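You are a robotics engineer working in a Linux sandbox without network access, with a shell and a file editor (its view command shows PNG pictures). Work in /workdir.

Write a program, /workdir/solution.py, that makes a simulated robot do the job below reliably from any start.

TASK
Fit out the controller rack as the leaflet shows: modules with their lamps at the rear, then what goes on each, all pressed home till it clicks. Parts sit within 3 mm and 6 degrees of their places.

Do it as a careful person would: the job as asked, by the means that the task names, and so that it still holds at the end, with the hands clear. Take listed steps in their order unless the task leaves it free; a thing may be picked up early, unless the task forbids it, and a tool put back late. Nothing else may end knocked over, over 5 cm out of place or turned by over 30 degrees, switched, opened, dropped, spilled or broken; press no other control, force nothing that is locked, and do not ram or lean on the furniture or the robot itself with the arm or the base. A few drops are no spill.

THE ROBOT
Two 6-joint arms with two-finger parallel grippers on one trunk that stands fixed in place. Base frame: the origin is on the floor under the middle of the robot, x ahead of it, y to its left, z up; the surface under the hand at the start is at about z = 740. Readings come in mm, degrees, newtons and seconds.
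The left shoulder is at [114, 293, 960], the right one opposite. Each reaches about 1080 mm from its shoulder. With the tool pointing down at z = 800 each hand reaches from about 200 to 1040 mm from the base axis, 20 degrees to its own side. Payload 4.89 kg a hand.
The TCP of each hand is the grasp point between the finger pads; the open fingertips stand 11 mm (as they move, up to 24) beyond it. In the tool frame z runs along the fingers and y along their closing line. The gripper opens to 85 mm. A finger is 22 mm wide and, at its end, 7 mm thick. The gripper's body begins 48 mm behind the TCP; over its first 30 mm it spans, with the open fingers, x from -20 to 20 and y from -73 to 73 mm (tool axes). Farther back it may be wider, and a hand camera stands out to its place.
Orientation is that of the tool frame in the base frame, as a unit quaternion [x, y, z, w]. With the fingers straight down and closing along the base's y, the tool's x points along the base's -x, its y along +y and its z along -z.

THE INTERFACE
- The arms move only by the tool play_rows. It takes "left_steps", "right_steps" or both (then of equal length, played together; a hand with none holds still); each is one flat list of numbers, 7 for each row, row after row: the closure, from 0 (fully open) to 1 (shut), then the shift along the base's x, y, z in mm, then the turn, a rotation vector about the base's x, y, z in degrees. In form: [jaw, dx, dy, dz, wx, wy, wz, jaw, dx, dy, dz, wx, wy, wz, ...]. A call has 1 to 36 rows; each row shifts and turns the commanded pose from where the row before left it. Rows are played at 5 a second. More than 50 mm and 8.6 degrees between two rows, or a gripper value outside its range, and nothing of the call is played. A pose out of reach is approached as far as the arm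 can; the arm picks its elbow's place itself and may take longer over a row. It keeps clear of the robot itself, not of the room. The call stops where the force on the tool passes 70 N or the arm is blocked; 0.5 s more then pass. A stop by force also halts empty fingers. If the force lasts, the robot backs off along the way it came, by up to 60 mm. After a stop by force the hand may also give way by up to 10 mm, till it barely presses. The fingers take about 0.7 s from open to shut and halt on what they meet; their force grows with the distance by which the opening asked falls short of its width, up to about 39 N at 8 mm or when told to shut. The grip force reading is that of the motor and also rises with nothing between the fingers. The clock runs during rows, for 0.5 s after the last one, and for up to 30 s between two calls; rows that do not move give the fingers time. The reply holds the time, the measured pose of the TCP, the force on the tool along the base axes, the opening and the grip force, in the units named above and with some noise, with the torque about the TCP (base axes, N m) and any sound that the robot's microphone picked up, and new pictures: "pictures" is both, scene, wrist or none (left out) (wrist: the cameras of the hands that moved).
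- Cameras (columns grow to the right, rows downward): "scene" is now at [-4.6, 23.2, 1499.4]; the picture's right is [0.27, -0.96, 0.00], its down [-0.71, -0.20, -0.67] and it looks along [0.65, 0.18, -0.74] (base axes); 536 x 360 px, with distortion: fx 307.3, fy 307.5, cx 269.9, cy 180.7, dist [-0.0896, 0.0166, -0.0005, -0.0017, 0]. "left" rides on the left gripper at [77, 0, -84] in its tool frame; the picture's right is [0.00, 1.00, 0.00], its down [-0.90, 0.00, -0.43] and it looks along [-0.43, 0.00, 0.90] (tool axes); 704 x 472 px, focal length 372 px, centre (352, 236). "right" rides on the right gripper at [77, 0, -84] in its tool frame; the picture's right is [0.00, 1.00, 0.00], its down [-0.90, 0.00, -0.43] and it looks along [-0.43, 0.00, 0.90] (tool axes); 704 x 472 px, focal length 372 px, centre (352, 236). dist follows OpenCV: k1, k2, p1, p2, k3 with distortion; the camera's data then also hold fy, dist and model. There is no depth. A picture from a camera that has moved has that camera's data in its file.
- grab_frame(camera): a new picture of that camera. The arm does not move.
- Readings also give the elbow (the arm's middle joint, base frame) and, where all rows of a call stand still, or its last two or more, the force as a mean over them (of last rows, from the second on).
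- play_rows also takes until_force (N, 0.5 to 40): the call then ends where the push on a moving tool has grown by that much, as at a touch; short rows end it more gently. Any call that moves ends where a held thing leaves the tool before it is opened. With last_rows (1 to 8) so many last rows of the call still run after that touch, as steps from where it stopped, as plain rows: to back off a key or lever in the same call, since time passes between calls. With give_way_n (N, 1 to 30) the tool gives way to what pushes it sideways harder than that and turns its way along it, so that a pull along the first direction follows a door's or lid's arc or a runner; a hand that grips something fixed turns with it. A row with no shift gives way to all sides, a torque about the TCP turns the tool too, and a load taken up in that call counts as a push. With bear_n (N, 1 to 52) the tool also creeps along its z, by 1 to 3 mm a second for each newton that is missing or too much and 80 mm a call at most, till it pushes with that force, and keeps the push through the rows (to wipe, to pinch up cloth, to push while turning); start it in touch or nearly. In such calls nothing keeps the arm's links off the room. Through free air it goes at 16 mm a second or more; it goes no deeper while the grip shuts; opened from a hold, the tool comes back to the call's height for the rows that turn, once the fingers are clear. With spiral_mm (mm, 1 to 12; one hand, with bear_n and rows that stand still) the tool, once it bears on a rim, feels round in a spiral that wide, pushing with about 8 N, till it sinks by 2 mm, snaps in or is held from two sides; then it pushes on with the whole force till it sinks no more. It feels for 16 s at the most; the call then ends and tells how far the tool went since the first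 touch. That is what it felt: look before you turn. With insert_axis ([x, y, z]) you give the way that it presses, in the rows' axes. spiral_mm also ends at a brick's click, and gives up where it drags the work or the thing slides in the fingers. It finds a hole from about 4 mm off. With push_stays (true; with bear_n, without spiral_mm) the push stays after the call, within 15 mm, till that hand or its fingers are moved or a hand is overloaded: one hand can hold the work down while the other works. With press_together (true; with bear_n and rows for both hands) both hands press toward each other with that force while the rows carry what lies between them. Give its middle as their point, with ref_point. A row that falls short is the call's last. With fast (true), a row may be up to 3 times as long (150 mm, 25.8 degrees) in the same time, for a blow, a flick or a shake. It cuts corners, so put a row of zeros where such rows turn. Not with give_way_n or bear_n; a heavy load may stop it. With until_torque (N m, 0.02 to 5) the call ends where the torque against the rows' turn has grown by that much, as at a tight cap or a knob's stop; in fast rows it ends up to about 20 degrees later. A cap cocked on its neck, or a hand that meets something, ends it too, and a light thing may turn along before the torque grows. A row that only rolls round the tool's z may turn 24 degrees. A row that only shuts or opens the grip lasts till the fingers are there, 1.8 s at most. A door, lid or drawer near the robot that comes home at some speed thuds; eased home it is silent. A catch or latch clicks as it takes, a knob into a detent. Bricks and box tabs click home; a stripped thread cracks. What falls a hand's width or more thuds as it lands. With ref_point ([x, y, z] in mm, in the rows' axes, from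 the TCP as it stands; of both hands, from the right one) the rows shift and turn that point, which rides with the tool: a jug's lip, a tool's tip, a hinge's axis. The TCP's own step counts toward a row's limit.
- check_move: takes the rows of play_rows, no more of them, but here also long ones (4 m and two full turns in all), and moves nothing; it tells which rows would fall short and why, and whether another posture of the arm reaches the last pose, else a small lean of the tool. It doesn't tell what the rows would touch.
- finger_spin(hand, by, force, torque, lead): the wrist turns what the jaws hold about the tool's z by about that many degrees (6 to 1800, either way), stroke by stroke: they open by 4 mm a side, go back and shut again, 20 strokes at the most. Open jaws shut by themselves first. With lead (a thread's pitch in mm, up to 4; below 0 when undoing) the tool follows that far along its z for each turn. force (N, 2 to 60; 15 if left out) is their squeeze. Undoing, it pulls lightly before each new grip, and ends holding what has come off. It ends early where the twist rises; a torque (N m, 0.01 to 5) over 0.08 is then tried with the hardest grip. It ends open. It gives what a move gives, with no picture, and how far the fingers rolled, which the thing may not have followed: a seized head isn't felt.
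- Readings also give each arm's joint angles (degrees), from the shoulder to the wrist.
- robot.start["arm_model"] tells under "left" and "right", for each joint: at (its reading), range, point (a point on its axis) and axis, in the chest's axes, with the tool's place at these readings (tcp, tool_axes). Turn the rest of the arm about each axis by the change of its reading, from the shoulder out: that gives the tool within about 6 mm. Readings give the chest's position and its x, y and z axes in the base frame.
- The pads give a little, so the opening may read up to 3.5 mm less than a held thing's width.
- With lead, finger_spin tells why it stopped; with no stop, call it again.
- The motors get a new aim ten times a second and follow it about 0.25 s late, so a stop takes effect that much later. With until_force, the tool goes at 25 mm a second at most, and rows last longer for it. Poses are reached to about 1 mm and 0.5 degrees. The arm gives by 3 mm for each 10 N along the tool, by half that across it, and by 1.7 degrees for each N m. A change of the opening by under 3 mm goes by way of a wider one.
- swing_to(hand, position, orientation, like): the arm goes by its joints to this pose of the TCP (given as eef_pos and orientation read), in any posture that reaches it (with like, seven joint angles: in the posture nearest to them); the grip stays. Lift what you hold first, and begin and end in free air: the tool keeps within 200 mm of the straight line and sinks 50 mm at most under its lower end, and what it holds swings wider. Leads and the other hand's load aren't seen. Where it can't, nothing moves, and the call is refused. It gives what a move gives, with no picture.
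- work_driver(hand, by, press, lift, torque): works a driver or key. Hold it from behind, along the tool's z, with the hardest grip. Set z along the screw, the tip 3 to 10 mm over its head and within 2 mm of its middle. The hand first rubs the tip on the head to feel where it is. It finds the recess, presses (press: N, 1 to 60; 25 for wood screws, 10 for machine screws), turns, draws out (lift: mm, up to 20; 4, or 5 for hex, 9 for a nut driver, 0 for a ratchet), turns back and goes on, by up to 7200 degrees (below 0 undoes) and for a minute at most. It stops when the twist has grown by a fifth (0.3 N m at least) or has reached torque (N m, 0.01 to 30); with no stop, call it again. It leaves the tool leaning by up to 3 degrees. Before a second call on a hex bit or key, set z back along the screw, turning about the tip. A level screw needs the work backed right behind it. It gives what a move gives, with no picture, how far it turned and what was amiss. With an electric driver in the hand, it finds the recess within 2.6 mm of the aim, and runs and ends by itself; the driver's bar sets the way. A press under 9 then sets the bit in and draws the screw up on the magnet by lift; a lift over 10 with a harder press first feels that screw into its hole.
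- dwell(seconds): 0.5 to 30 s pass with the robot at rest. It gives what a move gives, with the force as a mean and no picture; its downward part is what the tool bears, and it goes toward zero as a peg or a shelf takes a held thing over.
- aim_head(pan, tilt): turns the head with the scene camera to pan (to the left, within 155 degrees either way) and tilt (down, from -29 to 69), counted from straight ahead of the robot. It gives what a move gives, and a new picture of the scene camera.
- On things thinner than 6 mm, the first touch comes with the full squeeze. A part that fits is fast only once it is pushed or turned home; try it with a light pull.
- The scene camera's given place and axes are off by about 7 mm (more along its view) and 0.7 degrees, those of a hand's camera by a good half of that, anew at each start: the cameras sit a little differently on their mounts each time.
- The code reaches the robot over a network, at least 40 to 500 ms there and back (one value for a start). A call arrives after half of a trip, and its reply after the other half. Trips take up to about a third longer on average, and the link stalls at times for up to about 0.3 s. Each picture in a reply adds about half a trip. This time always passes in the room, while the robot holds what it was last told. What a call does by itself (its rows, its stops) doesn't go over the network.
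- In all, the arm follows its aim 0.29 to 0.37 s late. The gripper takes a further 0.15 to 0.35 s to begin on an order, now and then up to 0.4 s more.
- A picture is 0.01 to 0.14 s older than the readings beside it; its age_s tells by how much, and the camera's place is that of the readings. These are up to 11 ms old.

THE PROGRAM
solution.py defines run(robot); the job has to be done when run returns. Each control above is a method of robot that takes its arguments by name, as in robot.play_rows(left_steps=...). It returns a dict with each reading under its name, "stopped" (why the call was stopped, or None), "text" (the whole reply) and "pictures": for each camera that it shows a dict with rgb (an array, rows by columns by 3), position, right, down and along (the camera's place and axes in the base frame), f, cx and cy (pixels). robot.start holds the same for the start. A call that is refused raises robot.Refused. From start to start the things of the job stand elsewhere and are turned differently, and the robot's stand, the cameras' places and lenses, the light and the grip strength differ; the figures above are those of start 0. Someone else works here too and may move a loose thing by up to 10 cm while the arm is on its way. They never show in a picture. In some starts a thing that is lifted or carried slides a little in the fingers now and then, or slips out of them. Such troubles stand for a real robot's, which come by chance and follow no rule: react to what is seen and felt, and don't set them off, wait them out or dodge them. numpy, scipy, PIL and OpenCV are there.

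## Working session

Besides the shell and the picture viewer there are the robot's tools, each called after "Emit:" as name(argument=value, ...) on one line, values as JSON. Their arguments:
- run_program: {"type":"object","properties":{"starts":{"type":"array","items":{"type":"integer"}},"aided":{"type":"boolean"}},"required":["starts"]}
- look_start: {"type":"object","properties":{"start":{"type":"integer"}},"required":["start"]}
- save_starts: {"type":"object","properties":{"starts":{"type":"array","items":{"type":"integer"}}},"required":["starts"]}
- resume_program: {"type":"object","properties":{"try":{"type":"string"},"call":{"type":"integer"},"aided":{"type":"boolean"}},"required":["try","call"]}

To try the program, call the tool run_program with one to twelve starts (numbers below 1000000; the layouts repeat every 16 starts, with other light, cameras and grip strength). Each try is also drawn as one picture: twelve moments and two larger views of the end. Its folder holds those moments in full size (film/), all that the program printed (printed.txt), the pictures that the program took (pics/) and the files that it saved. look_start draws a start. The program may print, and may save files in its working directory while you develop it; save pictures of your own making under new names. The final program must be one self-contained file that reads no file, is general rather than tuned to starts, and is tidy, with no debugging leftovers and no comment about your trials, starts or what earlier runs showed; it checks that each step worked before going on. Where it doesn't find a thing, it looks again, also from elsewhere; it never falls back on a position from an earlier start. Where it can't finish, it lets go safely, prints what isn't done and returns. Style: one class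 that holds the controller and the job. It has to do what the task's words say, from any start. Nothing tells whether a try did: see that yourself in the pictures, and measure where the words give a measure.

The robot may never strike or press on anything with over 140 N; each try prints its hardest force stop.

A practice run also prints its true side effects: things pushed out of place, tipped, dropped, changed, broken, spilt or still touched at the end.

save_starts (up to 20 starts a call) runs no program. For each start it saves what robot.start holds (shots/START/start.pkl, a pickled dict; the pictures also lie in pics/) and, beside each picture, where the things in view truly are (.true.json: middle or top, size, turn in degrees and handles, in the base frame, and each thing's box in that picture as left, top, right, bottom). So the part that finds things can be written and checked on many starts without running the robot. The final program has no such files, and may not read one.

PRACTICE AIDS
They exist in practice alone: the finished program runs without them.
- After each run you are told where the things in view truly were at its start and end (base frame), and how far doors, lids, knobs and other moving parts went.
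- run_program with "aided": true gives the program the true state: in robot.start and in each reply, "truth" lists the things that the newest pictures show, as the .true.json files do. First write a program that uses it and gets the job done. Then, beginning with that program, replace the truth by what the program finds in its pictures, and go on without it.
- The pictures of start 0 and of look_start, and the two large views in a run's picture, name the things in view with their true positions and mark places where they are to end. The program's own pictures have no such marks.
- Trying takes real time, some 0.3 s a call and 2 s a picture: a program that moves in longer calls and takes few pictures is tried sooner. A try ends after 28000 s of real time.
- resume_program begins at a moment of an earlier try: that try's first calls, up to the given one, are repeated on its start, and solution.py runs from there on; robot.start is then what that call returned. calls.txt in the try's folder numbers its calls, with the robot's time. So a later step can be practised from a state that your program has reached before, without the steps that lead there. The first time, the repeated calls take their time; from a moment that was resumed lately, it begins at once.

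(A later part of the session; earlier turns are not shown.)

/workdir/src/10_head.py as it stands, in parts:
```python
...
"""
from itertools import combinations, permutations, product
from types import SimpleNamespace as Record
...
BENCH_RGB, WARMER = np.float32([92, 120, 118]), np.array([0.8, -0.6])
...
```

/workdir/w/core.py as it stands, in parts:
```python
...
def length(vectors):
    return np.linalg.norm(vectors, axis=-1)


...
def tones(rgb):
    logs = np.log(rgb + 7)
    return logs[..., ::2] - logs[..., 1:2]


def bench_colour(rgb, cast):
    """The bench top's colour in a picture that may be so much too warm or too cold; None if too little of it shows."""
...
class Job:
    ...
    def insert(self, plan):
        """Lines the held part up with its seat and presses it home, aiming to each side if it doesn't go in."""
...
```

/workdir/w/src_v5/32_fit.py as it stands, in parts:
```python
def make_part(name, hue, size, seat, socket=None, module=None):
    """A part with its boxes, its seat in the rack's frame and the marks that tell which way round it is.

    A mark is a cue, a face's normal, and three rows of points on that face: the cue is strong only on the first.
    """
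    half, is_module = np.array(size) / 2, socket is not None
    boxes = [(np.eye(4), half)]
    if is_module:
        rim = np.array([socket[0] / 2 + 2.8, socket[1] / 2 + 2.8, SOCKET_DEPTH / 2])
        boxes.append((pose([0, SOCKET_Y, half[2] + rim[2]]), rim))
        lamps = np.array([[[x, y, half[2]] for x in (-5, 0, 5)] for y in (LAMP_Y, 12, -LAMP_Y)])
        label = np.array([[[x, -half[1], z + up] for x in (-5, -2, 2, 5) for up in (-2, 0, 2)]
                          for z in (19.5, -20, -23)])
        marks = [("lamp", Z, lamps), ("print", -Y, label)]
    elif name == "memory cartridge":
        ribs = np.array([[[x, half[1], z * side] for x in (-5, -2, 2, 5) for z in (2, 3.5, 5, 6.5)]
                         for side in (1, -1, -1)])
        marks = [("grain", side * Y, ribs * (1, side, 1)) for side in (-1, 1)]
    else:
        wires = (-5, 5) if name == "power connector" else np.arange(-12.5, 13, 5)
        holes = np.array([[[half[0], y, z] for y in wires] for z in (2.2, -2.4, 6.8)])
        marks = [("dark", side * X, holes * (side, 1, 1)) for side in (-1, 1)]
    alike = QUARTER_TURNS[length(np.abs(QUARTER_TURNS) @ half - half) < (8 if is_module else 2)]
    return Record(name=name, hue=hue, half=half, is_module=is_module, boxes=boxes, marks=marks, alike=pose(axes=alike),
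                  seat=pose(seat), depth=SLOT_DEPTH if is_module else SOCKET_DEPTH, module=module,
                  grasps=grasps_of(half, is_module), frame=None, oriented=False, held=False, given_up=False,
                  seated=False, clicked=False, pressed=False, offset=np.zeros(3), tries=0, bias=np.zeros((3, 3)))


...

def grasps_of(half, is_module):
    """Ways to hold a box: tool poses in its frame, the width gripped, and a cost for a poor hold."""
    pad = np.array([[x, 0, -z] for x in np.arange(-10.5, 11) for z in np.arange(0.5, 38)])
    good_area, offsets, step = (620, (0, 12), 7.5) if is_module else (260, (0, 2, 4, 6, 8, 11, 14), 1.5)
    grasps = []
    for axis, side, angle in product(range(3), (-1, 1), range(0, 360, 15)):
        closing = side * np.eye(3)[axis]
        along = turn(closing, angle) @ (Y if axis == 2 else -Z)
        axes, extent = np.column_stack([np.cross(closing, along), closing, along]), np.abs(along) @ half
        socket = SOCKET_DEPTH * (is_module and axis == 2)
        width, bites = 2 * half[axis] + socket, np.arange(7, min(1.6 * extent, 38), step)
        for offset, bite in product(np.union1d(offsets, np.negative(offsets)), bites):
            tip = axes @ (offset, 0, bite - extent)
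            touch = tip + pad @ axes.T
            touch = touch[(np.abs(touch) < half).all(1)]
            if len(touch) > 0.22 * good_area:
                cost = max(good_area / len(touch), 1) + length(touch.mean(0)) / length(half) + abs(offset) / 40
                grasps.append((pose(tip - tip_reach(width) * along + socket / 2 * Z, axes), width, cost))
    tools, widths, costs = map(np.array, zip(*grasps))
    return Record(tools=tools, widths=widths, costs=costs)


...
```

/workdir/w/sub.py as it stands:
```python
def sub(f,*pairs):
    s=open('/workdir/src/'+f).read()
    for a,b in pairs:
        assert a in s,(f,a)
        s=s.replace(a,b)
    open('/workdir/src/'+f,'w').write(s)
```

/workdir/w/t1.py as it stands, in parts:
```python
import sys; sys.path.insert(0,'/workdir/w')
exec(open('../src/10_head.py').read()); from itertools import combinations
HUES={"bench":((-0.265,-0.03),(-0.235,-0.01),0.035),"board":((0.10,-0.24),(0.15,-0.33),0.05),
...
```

```bash
cd /workdir && python - <<'E'
import sys; sys.path.insert(0,'w')
from sub import sub
sub('10_head.py',('from itertools import','from functools import cache\nfrom itertools import'))
sub('32_fit.py',
('grasps=grasps_of(half, is_module)','grasps=grasps_of(size, is_module)'),
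('''def grasps_of(half, is_module):''','''@cache
def grasps_of(size, is_module):'''),
('''    pad = np.array([[x, 0, -z] for x in np.arange(-10.5, 11) for z in np.arange(0.5, 38)])
''','''    half, pad = np.array(size) / 2, np.array([[x, 0, -z] for x in np.arange(-10.5, 11) for z in np.arange(0.5, 38)])
'''))
E
./build.sh; cat > w/t30.py <<'E'
from rl import *
rows=[]; seen=set()
for d in sorted(glob.glob('/workdir/runs/01[3-8]_start*'))+sorted(glob.glob('/workdir/shots/2??')):
    s=int(d.split('start')[-1].split('/')[-1])
    if s in seen: continue
    seen.add(s)
    for cam in ('scene','left','right'):
        f=f'{d}/pics/000_{cam}.png'
        if not os.path.exists(f): continue
        raw=cv2.imread(f)[...,::-1].astype(np.float32); soft=cv2.GaussianBlur(raw,(0,0),.7); b=bench_colour(soft,.3)
        if b is None: print('NONE',s,cam); continue
        t=tones(b)-tones(BENCH_RGB); m=cv2.erode((length(tones(soft)-tones(b))<.11).astype(np.uint8),None,iterations=4)>0
        g=raw.mean(2); noise=1.48*np.median(np.abs((g-cv2.GaussianBlur(g,(0,0),2))[m]))
        ch=tones(soft)[...,0]; chroma=1.48*np.median(np.abs((ch-cv2.GaussianBlur(ch,(0,0),4))[m]))
        def gr(sig):
            x=cv2.GaussianBlur(g,(0,0),sig); return np.hypot(*np.gradient(x))
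        g1,g2=gr(.5),gr(2.5); k=g2>np.percentile(g2,98.5); sharp=np.median(cv2.dilate(g1,None)[k]/g2[k])
        rows.append((s,cam,t@WARMER,t@[.6,.8],b[1],noise,chroma*100,sharp,(raw.max(2)>253).mean()*100))
names='warm tint bright noise chroma sharp clipped'.split()
for cam in ('left','right','scene'):
    R=[r for r in rows if r[1]==cam]; A=np.array([r[2:] for r in R]); S=np.array([r[0] for r in R])
    print(cam)
    for i,n in enumerate(names):
        o=np.argsort(A[:,i]); old=A[S<200,i]
        print('  %-7s run range %.2f..%.2f med %.2f | low'%(n,old.min(),old.max(),np.median(A[:,i])),*['%d:%.2f'%(S[k],A[k,i]) for k in o[:3]],'| high',*['%d:%.2f'%(S[k],A[k,i]) for k in o[-3:]])
E
cd w; OMP_NUM_THREADS=1 timeout 570 python t30.py
```

```text
1778 solution.py
left
  warm    run range -0.10..0.05 med -0.01 | low 263:-0.13 103:-0.10 210:-0.08 | high 228:0.06 280:0.07 298:0.09
  tint    run range -0.04..0.03 med -0.01 | low 38:-0.04 103:-0.03 200:-0.03 | high 18:0.03 226:0.05 210:0.09
  bright  run range 87.66..133.69 med 117.82 | low 260:55.36 19:87.66 4:93.09 | high 241:152.13 217:152.42 223:161.71
  noise   run range 0.69..0.88 med 0.78 | low 260:0.68 19:0.69 96:0.70 | high 239:0.99 217:1.00 223:1.08
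  chroma  run range 0.44..0.58 med 0.49 | low 217:0.41 299:0.41 223:0.41 | high 19:0.58 261:0.60 260:0.83
  sharp   run range 2.44..4.44 med 3.37 | low 96:2.44 2:2.47 284:2.48 | high 287:4.51 262:4.52 272:4.53
  clipped run range 0.00..0.03 med 0.00 | low 14:0.00 11:0.00 4:0.00 | high 239:0.10 299:0.16 223:0.24
right
  warm    run range -0.09..0.16 med -0.01 | low 29:-0.09 288:-0.08 227:-0.08 | high 21:0.07 103:0.09 38:0.16
  tint    run range -0.03..0.02 med -0.01 | low 280:-0.04 207:-0.04 244:-0.04 | high 8:0.01 19:0.02 241:0.04
  bright  run range 89.88..157.80 med 133.50 | low 37:89.88 261:106.76 284:108.18 | high 216:160.98 224:164.23 241:254.46
  noise   run range 0.70..0.87 med 0.76 | low 221:0.69 287:0.70 14:0.70 | high 259:0.95 288:1.03 241:1.04
  chroma  run range 0.37..0.59 med 0.43 | low 28:0.37 259:0.37 216:0.37 | high 284:0.50 261:0.51 37:0.59
  sharp   run range 2.58..4.45 med 3.49 | low 293:2.48 221:2.50 40:2.58 | high 234:4.70 212:4.71 230:4.77
  clipped run range 0.00..0.66 med 0.00 | low 10:0.00 14:0.00 2:0.00 | high 259:1.15 288:1.53 241:53.65
scene
  warm    run range -0.14..0.05 med -0.01 | low 101:-0.14 218:-0.12 246:-0.09 | high 97:0.05 222:0.08 280:0.11
  tint    run range -0.02..0.02 med -0.01 | low 248:-0.03 244:-0.03 270:-0.03 | high 275:0.01 266:0.02 2:0.02
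  bright  run range 110.64..148.02 med 125.92 | low 260:104.34 294:104.91 248:106.89 | high 230:153.70 209:154.89 292:154.89
  noise   run range 0.82..1.04 med 0.90 | low 248:0.81 237:0.82 24:0.82 | high 242:1.05 230:1.09 209:1.10
  chroma  run range 0.46..0.58 med 0.52 | low 299:0.44 292:0.46 222:0.46 | high 268:0.59 260:0.60 294:0.60
  sharp   run range 3.07..3.96 med 3.45 | low 279:2.97 262:3.00 264:3.00 | high 51:3.96 242:3.97 223:3.98
  clipped run range 0.00..2.78 med 0.01 | low 4:0.00 5:0.00 19:0.00 | high 230:2.68 25:2.78 242:6.00
```

```bash
cd /workdir && ls && ls shots/241 shots/241/pics shots/260/pics && wc -l src/*.py solution.py
```

```text
__pycache__
build.sh
pics
runs
shots
solution.py
src
start0
w
shots/241:
pics
start.pkl

shots/241/pics:
000_left.json
000_left.png
000_left.true.json
000_right.json
000_right.png
000_right.true.json
000_scene.json
000_scene.png
000_scene.true.json

shots/260/pics:
000_left.json
000_left.png
000_left.true.json
000_right.json
000_right.png
000_right.true.json
000_scene.json
000_scene.png
000_scene.true.json
    72 src/10_head.py
   183 src/20_geo.py
   123 src/30_see.py
   242 src/32_fit.py
    16 src/38_class.py
   170 src/40_motion.py
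   256 src/50_find.py
   175 src/60_look.py
   137 src/70_plan.py
   279 src/80_act.py
   125 src/99_dev.py
  1778 solution.py
  3556 total
```

```bash
cd /workdir && cat src/10_head.py src/20_geo.py src/30_see.py
```

```text
"""Fits out the controller rack as its leaflet shows.

The hand cameras are calibrated on the rack's contact pads, and each part is found by its colour and its edges. A part
is regripped on the bench where need be, carried to its seat and pressed till it clicks. After each part the whole rack
is measured; what has been moved or has slipped is looked for again.

Lengths are in mm, angles in degrees, forces in N. A pose is a 4 x 4 matrix, in the base frame unless said otherwise.
A part's frame has x across its width, y toward its rear and z up, with the origin in the middle of its body.
"""
from functools import cache
from itertools import combinations, permutations, product
from types import SimpleNamespace as Record

import cv2
import numpy as np
from scipy import ndimage
from scipy.optimize import least_squares
from scipy.spatial import cKDTree
from scipy.spatial.transform import Rotation

X, Y, Z = np.eye(3)
DOWN = np.diag([-1.0, 1.0, -1.0])
SIDE = {"left": 1, "right": -1}

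# The arm and its gripper.
UPPER_ARM, FOREARM, WRIST_OFFSET, WRIST_LINK, WRIST_TO_TCP = 425, 392, 134, 100, 242
FULL_OPENING, APPROACH, GIVE_PER_NEWTON = 85, 48, 0.55
CAMERA_SLANT = 25.5
CAMERA_PLACE = np.array([77.0, 0.0, -84.5])
CAMERA_AXES = np.array([[0, -0.9025, -0.4307], [1, 0, 0], [0, -0.4307, 0.9025]])

# Colours, each a stretch of (log(red / green), log(blue / green)) with its spread, once the bench top is BENCH_RGB.
BENCH_RGB, WARMER = np.float32([92, 120, 118]), np.array([0.8, -0.6])
HUES = {"bench": ((-0.265, -0.03), (-0.235, -0.01), 0.035), "board": ((0.1, -0.24), (0.15, -0.33), 0.05),
        "grey": ((-0.11, 0.11), (0.03, -0.05), 0.06), "blue": ((-0.35, 0.44), (-1.6, 1.05), 0.12),
        "yellow": ((0.04, -0.65), (0.1, -1.3), 0.1), "orange": ((0.45, -0.55), (0.6, -1.0), 0.1),
        "red": ((0.42, 0.0), (0.95, -0.05), 0.12), "green": ((-0.45, -0.21), (-0.8, -0.38), 0.07),
        "lamp": ((-0.33, -0.48), (-0.55, -0.85), 0.08)}

# The rack's frame lies on the bench under its middle, x along the row of slots, y toward the rear.
SLOTS = (-87.0, -32.2, 11.6, 40.4, 69.2, 98.0)
SLOT_FLOOR, SLOT_DEPTH, SOCKET_DEPTH, SOCKET_Y = 24, 8, 6, -5
PADS, PAD_AREA = np.array([[x, 13, SLOT_FLOOR] for x in SLOTS]), 12 * 22

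# The leaflet's list, slot by slot: name, colour and size of the module, then of what goes on it.
LEAFLET = [(("power module", "grey", (44, 56, 62)), ("power connector", "orange", (14, 24, 22))),
           (("processor module", "grey", (52, 56, 62)), ("memory cartridge", "blue", (22, 10, 22))),
           (("input module", "yellow", (22, 56, 62)), ("terminal block", "green", (12, 34, 22))),
           (("output module", "red", (22, 56, 62)), ("terminal block", "green", (12, 34, 22))),
           (("analogue module", "blue", (22, 56, 62)), ("terminal block", "green", (12, 34, 22))),
           (("counter module", "grey", (22, 56, 62)), ("terminal block", "green", (12, 34, 22)))]
FITTING_ORDER = (2, 3, 4, 5, 1, 0)

BENCH_LEVEL, BOARD_HEIGHT, PART_HEIGHT = 740, 8, 80
LAMP_Y, MOST_TRIES = 22, 12

# Where a part rests on the rim of its seat, it is eased through these offsets: x, y and yaw.
FEELING = np.array([(0, 0, 0), (0, 0, 1), (0, 0, -1), (1.2, 0, 0), (0, 1.2, 0.8), (-1.2, 0, 0), (0, -1.2, -0.8),
                    (0, 0, 2), (0, 0, 0), (0, 0, -2)])

# Views of the rack's pads: mm to the left of its middle, distance, heading, slant.
RACK_VIEWS = [(-110, 290, 0, 0), (0, 230, -75, 26), (0, 230, 0, 38), (0, 190, 0, 13), (0, 230, 75, 26),
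              (110, 290, 0, 0)]
# Views of the bench: mm ahead of the rack and to its left, heading, slant.
PARTS_SIDE = [(-120, 130, 0, 13), (40, 130, 0, 13), (150, 230, -30, 26), (200, 450, 10, 26), (40, 370, 0, 0),
              (30, 560, 40, 26), (-130, 540, 40, 13), (-130, 340, 0, 0)]
OTHER_SIDE = [(0, 0, 0, 50), (0, 0, -90, 38), (-150, -100, 0, 13), (-100, -300, -30, 13), (120, -250, -30, 26),
              (330, 560, 10, 38)]

CORNERS = np.array(list(product((-1.0, 1.0), repeat=3)))
EDGES = np.array([pair for pair in combinations(range(8), 2) if pair[0] ^ pair[1] in (1, 2, 4)])
QUARTER_TURNS = np.round(Rotation.create_group("O").as_matrix())


def turn(axis, degrees):
    """Rotation matrices about an axis, for one angle or many."""
    return Rotation.from_rotvec(np.multiply.outer(degrees, axis), degrees=True).as_matrix()


def pose(place=(0, 0, 0), axes=np.eye(3)):
    place, axes = np.asarray(place, float), np.asarray(axes, float)
    result = np.zeros(np.broadcast_shapes(place.shape[:-1], axes.shape[:-2]) + (4, 4))
    result[..., :3, :3], result[..., :3, 3], result[..., 3, 3] = axes, place, 1
    return result


def inverse(poses):
    axes = np.swapaxes(poses[..., :3, :3], -1, -2)
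    return pose(-(axes @ poses[..., :3, 3:])[..., 0], axes)


def apply(poses, points):
    """Points (n, 3) of the posed frame or frames, in the outer frame."""
    return np.asarray(points, float) @ np.swapaxes(poses[..., :3, :3], -1, -2) + poses[..., None, :3, 3]


def nudged(start, change):
    """The pose shifted by change[:3] and turned about its own origin by the rotation vector change[3:]."""
    change = np.asarray(change, float)
    spin = Rotation.from_rotvec(change[..., 3:].reshape(-1, 3), degrees=True).as_matrix()
    return pose(start[..., :3, 3] + change[..., :3], spin.reshape(change.shape[:-1] + (3, 3)) @ start[..., :3, :3])


def difference(start, end):
    """The change that nudges start into end."""
    spin = Rotation.from_matrix(end[..., :3, :3] @ np.swapaxes(start[..., :3, :3], -1, -2))
    return np.concatenate([end[..., :3, 3] - start[..., :3, 3], spin.as_rotvec(degrees=True)], -1)


def length(vectors):
    return np.linalg.norm(vectors, axis=-1)


def unit(vectors):
    return vectors / np.maximum(length(vectors), 1e-9)[..., None]


def angle_to(vectors, direction):
    return np.degrees(np.arccos(np.clip(vectors @ direction, -1, 1)))


def wrapped(degrees):
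    return (degrees + 180) % 360 - 180


def block(low, high, frame=np.eye(4)):
    """A box as (pose, half sizes), from two opposite corners in the given frame."""
    low, high = np.asarray(low, float), np.asarray(high, float)
    return frame @ pose((low + high) / 2), np.abs(high - low) / 2


def placed(boxes, frame):
    return [(frame @ own, half) for own, half in boxes]


def grown(boxes, margin):
    return [(frame, half + margin) for frame, half in boxes]


def stacked(boxes):
    return np.array([box[0] for box in boxes]), np.array([box[1] for box in boxes])


def point_gaps(points, boxes):
    """Signed distances from points (..., 3) to each of m boxes, as (..., m)."""
    frames, halves = stacked(boxes)
    into = inverse(frames)[:, :3].reshape(-1, 4)
    out = np.abs(points @ into[:, :3].T + into[:, 3]).reshape(*points.shape[:-1], len(boxes), 3) - halves
    return length(np.maximum(out, 0)) + np.minimum(out.max(-1), 0)


def pair_gaps(first, first_half, second, second_half, enough):
    """The widest gap along any separating axis, for n pairs of boxes; below zero where they overlap."""
    relative = inverse(first) @ second
    axes, offset = relative[:, :3, :3], relative[:, :3, 3]

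    def widest(tests, which):
        reach = np.abs(tests) @ first_half[:, None] + np.abs(tests @ axes[which]) @ second_half[which, :, None]
        return (np.abs(tests @ offset[which, :, None]) - reach)[..., 0].max(1)

    own, other = np.broadcast_to(np.eye(3), axes.shape), np.swapaxes(axes, 1, 2)
    gaps = widest(np.concatenate([own, other], 1), slice(None))
    close = np.nonzero((gaps < enough) & (gaps > -15))[0]
    crossed = np.cross(own[close, :, None], other[close, None]).reshape(-1, 9, 3)
    gaps[close] = np.maximum(gaps[close], widest(np.where(length(crossed)[..., None] > 1e-3, unit(crossed), X), close))
    return gaps


def box_gaps(frames, riders, boxes, enough=15.0, hopeless=-np.inf):
    """For each frame, the least gap (up to enough) between the boxes that ride on it and the standing boxes."""
    gaps = np.full(len(frames), enough)
    for rider, half in riders:
        live = np.nonzero(gaps > hopeless)[0]
        if len(live) and boxes:
            posed = frames[live] @ rider
            middle = posed[:, :3, 3].mean(0)
            reach = length(posed[:, :3, 3] - middle).max() + length(half) + enough
            near = [box for box, gap in zip(boxes, point_gaps(middle, boxes)) if gap < reach] or boxes[:1]
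            places, halves = stacked(near)
            which, box = np.nonzero(point_gaps(posed[:, :3, 3], near) < length(half) + enough)
            np.minimum.at(gaps, live[which], pair_gaps(posed[which], half, places[box], halves[box], enough))
    return gaps


def hidden(eye, points, boxes):
    """Which of the points lie behind one of the boxes, seen from eye."""
    if not boxes:
        return np.zeros(len(points), bool)
    frames, halves = stacked(boxes)
    into = inverse(frames)
    start = apply(into, [eye])
    ray = apply(into, points) - start
    ray = np.where(np.abs(ray) < 1e-9, 1e-9, ray)
    one, two = (-halves[:, None] - start) / ray, (halves[:, None] - start) / ray
    enter, leave = np.minimum(one, two).max(-1), np.maximum(one, two).min(-1)
    return ((enter < leave) & (leave > 0) & (enter < 1)).any(0)


def tip_reach(opening):
    """How far the fingertips stand beyond the TCP; they swing on 57.5 mm links."""
    return np.sqrt(57.5 ** 2 - (opening / 2 - 5.5) ** 2) - 33


def finger_boxes(opening):
    tip, inner = tip_reach(opening), opening / 2
    return [block((-half, side * near, top), (half, side * far, bottom)) for side in (-1, 1)
            for half, near, far, top, bottom in [(11, inner, inner + 7, tip - 38, tip),
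                                                 (9, inner + 7, inner + 13.5, tip - 38, tip - 6),
                                                 (18, inner, inner + 21, tip - 50, tip - 35),
                                                 (15, inner + 15, inner + 32, tip - 62, tip - 42),
                                                 (20, inner * 0.55, inner + 15, -60, tip - 50)]]


def gripper_boxes(opening):
    """The gripper with its camera, in the tool frame; all but the fingers with a margin."""
    body = [block((-22, -43, -102), (22, 43, -47)), block((-17, -74, -98), (17, 74, -52)),
            block((-41, -41, -165), (41, 41, -97)), block((-59, -21, -123), (-28, 21, -77)),
            block((36, -9, -128), (70, 9, -100)), block((59, -18, -119), (103, 18, -78))]
    return finger_boxes(opening) + body


def swept_boxes(opening):
    """The room that the open gripper takes on its last stretch toward a part."""
    return [(pose(-APPROACH / 2 * Z) @ frame, half + APPROACH / 2 * Z) for frame, half in gripper_boxes(opening)]


def pick_first(rows, most):
    """The indices of the first few among each set of equal rows."""
    kinds = np.unique(rows, axis=0, return_inverse=True)[1].ravel()
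    return np.concatenate([np.nonzero(kinds == kind)[0][:most] for kind in range(kinds.max() + 1)])


def lean_and_yaw(axes):
    """Splits tool axes into a lean from straight down (a rotation vector) and a yaw."""
    lean = unit(np.cross(-Z, axes[:, 2])) * angle_to(axes[:, 2], -Z)
    flat = Rotation.from_rotvec(lean, degrees=True).as_matrix().T @ axes @ DOWN
    return lean, np.degrees(np.arctan2(flat[1, 0], flat[0, 0]))


def tool_axes(lean, yaw):
    return Rotation.from_rotvec(lean, degrees=True).as_matrix() @ turn(Z, yaw) @ DOWN


# The ways that a box can rest: upright, on each of its four sides, upside down.
STANCES = np.array([np.eye(3), turn(X, 90), turn(X, -90), turn(Y, 90), turn(Y, -90), turn(X, 180)])

# The fixtures, as boxes in their own frames. The rack: its plate, its body, the rim of its slots and its earth block.
RACK = [block((-135, -65, 0), (135, 65, 8)), block((-115, -40, 0), (115, 40, SLOT_FLOOR)),
        block((-112.5, -31.5, 0), (112.5, 31.5, SLOT_FLOOR + SLOT_DEPTH)), block((-118, -59, 0), (-90, -45, 18))]
BOARD = block((-175, -90, 0), (175, 90, BOARD_HEIGHT))
LEAFLET_SHEET = block((-210, 0, 0), (210, 3, 306), pose(axes=turn(X, -30)))
LEAFLET_STAND = [LEAFLET_SHEET, block((-210, 0, 0), (210, 195, 4))]

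# The row of lamps, in a module's frame.
LAMPS = block((-8, LAMP_Y - 3, 30), (8, LAMP_Y + 3, 33))


def hue_table():
    """The nearest of the HUES for each cell of a grid over log(red / green) and log(blue / green)."""
    cells = (np.stack(np.mgrid[:400, :400], -1) - 199.5) / 100
    distances = []
    for start, end, spread in HUES.values():
        way = np.subtract(end, start)
        share = np.clip((cells - start) @ way / (way @ way), 0, 1)
        distances.append(length(cells - start - share[..., None] * way) / spread)
    return np.argmin(distances, 0).astype(np.uint8)


def tones(rgb):
    logs = np.log(rgb + 7)
    return logs[..., ::2] - logs[..., 1:2]


def bench_colour(rgb, cast):
    """The bench top's colour in a picture that may be so much too warm or too cold; None if too little of it shows."""
    some = rgb[::3, ::3].reshape(-1, 3)
    shades, lit = tones(some) - tones(BENCH_RGB), some[:, 1] > 35
    warmth = max(np.arange(-cast, cast + 0.01, 0.02),
                 key=lambda warmth: (lit & (length(shades - warmth * WARMER) < 0.06)).sum() * (0.45 - abs(warmth)))
    bench = lit & (length(shades - warmth * WARMER) < 0.11)
    return np.median(some[bench], 0) if bench.mean() > 0.1 else None


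def colour_labels(rgb, table):
    """Each pixel's index in HUES. What is nearly black counts as grey, though it may mirror the bench or the board."""
    cells, names = np.clip(tones(rgb) * 100 + 200, 0, 399).astype(int), list(HUES)
    labels = table[cells[..., 0], cells[..., 1]]
    labels[(labels <= names.index("board")) & (rgb.sum(2) < 135)] = names.index("grey")
    return labels


def labelled(view, *names):
    return np.isin(view.labels, [list(HUES).index(name) for name in names])


def cue_picture(view, cue):
    """How strongly each pixel shows a cue: a lamp, darkness, fine grain, or print."""
    if cue == "lamp":
        return 2 * cv2.GaussianBlur(np.float32(labelled(view, "lamp") + 0.5 * labelled(view, "green")), (0, 0), 1.5)
    shade = np.log(view.rgb @ np.ones(3, np.float32) + 20)
    if cue == "dark":
        return -2 * shade
    grain = 40 * np.abs(shade - cv2.GaussianBlur(shade, (0, 0), 1.0))
    return grain if cue == "grain" else np.minimum(grain, 0.9)


def contrast(steps):
    """How much steps of colour stand out; those of hue count for more than those of brightness."""
    return length(steps @ np.float32([[1 / 3, 1.5, 0], [1 / 3, -1.5, -1.5], [1 / 3, 0, 1.5]]))


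def project(view, points):
    local = (points - view.frame[:3, 3]) @ view.frame[:3, :3]
    return local[..., :2] / np.maximum(local[..., 2:], 5) * view.focal + view.centre


def on_level(view, pixels, height):
    """Where the rays through the pixels meet a level plane."""
    rays = np.insert((pixels - view.centre) / view.focal, 2, 1, -1) @ view.frame[:3, :3].T
    return view.frame[:3, 3] + rays * ((height - view.frame[2, 3]) / np.minimum(rays[..., 2:], -1e-3))


def sample(image, pixels, border=cv2.BORDER_CONSTANT):
    """The image's values at pixels (..., 2); zero beyond its border unless that is replicated."""
    flat = np.clip(pixels, -2e4, 2e4).reshape(-1, 2).astype(np.float32)
    rows = np.resize(flat, (len(flat) // 256 + 1, 256, 2))
    values = cv2.remap(image.astype(np.float32, copy=False), rows, None, cv2.INTER_LINEAR, borderMode=border)
    return values.reshape(-1, *image.shape[2:])[:len(flat)].reshape(pixels.shape[:-1] + image.shape[2:])


def covered(view, boxes, margin=0.0):
    """The pixels that the boxes cover."""
    mask = np.zeros(view.labels.shape, np.uint8)
    for frame, half in boxes:
        outline = np.clip(project(view, apply(frame, CORNERS * (half + margin))), -2e4, 2e4)
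        cv2.fillConvexPoly(mask, cv2.convexHull(np.round(outline).astype(np.int32)), 1)
    return mask > 0


def pad_places(view, height):
    """The middles of all blobs that might be the rack's contact pads, as pixels and on the pads' level."""
    gold = cv2.morphologyEx(labelled(view, "board", "yellow", "lamp", "green").astype(np.uint8), cv2.MORPH_CLOSE, None)
    count, blobs, stats, middles = cv2.connectedComponentsWithStats(gold)
    strength, pixels = -tones(view.rgb)[..., 1], []
    for blob in range(1, count):
        left, top, wide, high, area = stats[blob]
        ray = on_level(view, middles[blob], height) - view.frame[:3, 3]
        window = np.s_[max(top - 4, 0):top + high + 4, max(left - 4, 0):left + wide + 4]
        size = area * (ray @ view.frame[:3, 2]) ** 3 / -ray[2] / view.focal ** 2
        whole = blobs[window].shape == (high + 8, wide + 8) and not view.blind[window].any()
        if whole and 0.3 < size / PAD_AREA < 1.5:
            near = cv2.dilate((blobs[window] == blob).astype(np.uint8), None, iterations=3)
            low, full = np.median(strength[window][near == 0]), np.median(strength[window][blobs[window] == blob])
            moments = cv2.moments(np.clip((strength[window] - low) / (full - low) * 2 - 0.3, 0, 1) * near)
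            pixels.append(np.array([moments["m10"], moments["m01"]]) / max(moments["m00"], 1e-6) + (left - 4, top - 4))
    pixels = np.reshape(pixels, (-1, 2))
    return pixels, on_level(view, pixels, height)


def rack_in(view, level, rough=None):
    """The rack's frame from the pattern of its contact pads, with the pads met and their pixels; None if not seen.

    Five pads must show, or four if they agree with a rough frame.
    """
    pixels, places = pad_places(view, level + PADS[0, 2])
    best, least = None, np.inf
    for (one, two), (first, last) in product(permutations(range(len(places)), 2), [(0, 5), (0, 4), (1, 5), (2, 5)]):
        way = (places[two] - places[one]) / (PADS[last, 0] - PADS[first, 0])
        if abs(length(way) - 1) < 0.13:
            expected = places[one] + np.outer(PADS[:, 0] - PADS[first, 0], way)
            gaps = length(expected[:, None] - places)
            met, misfit = gaps.min(1) < 2.5, np.minimum(gaps.min(1), 2.5).sum()
            axes = turn(Z, np.degrees(np.arctan2(way[1], way[0])))
            rack = pose(expected.mean(0) - axes @ PADS.mean(0), axes)
            agrees = rough is not None and length(difference(rough, rack)) < 24
            if met.sum() + agrees >= 5 and misfit < least:
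                best, least = Record(rack=rack, pads=PADS[met], pixels=pixels[gaps.argmin(1)[met]]), misfit
    return best
```

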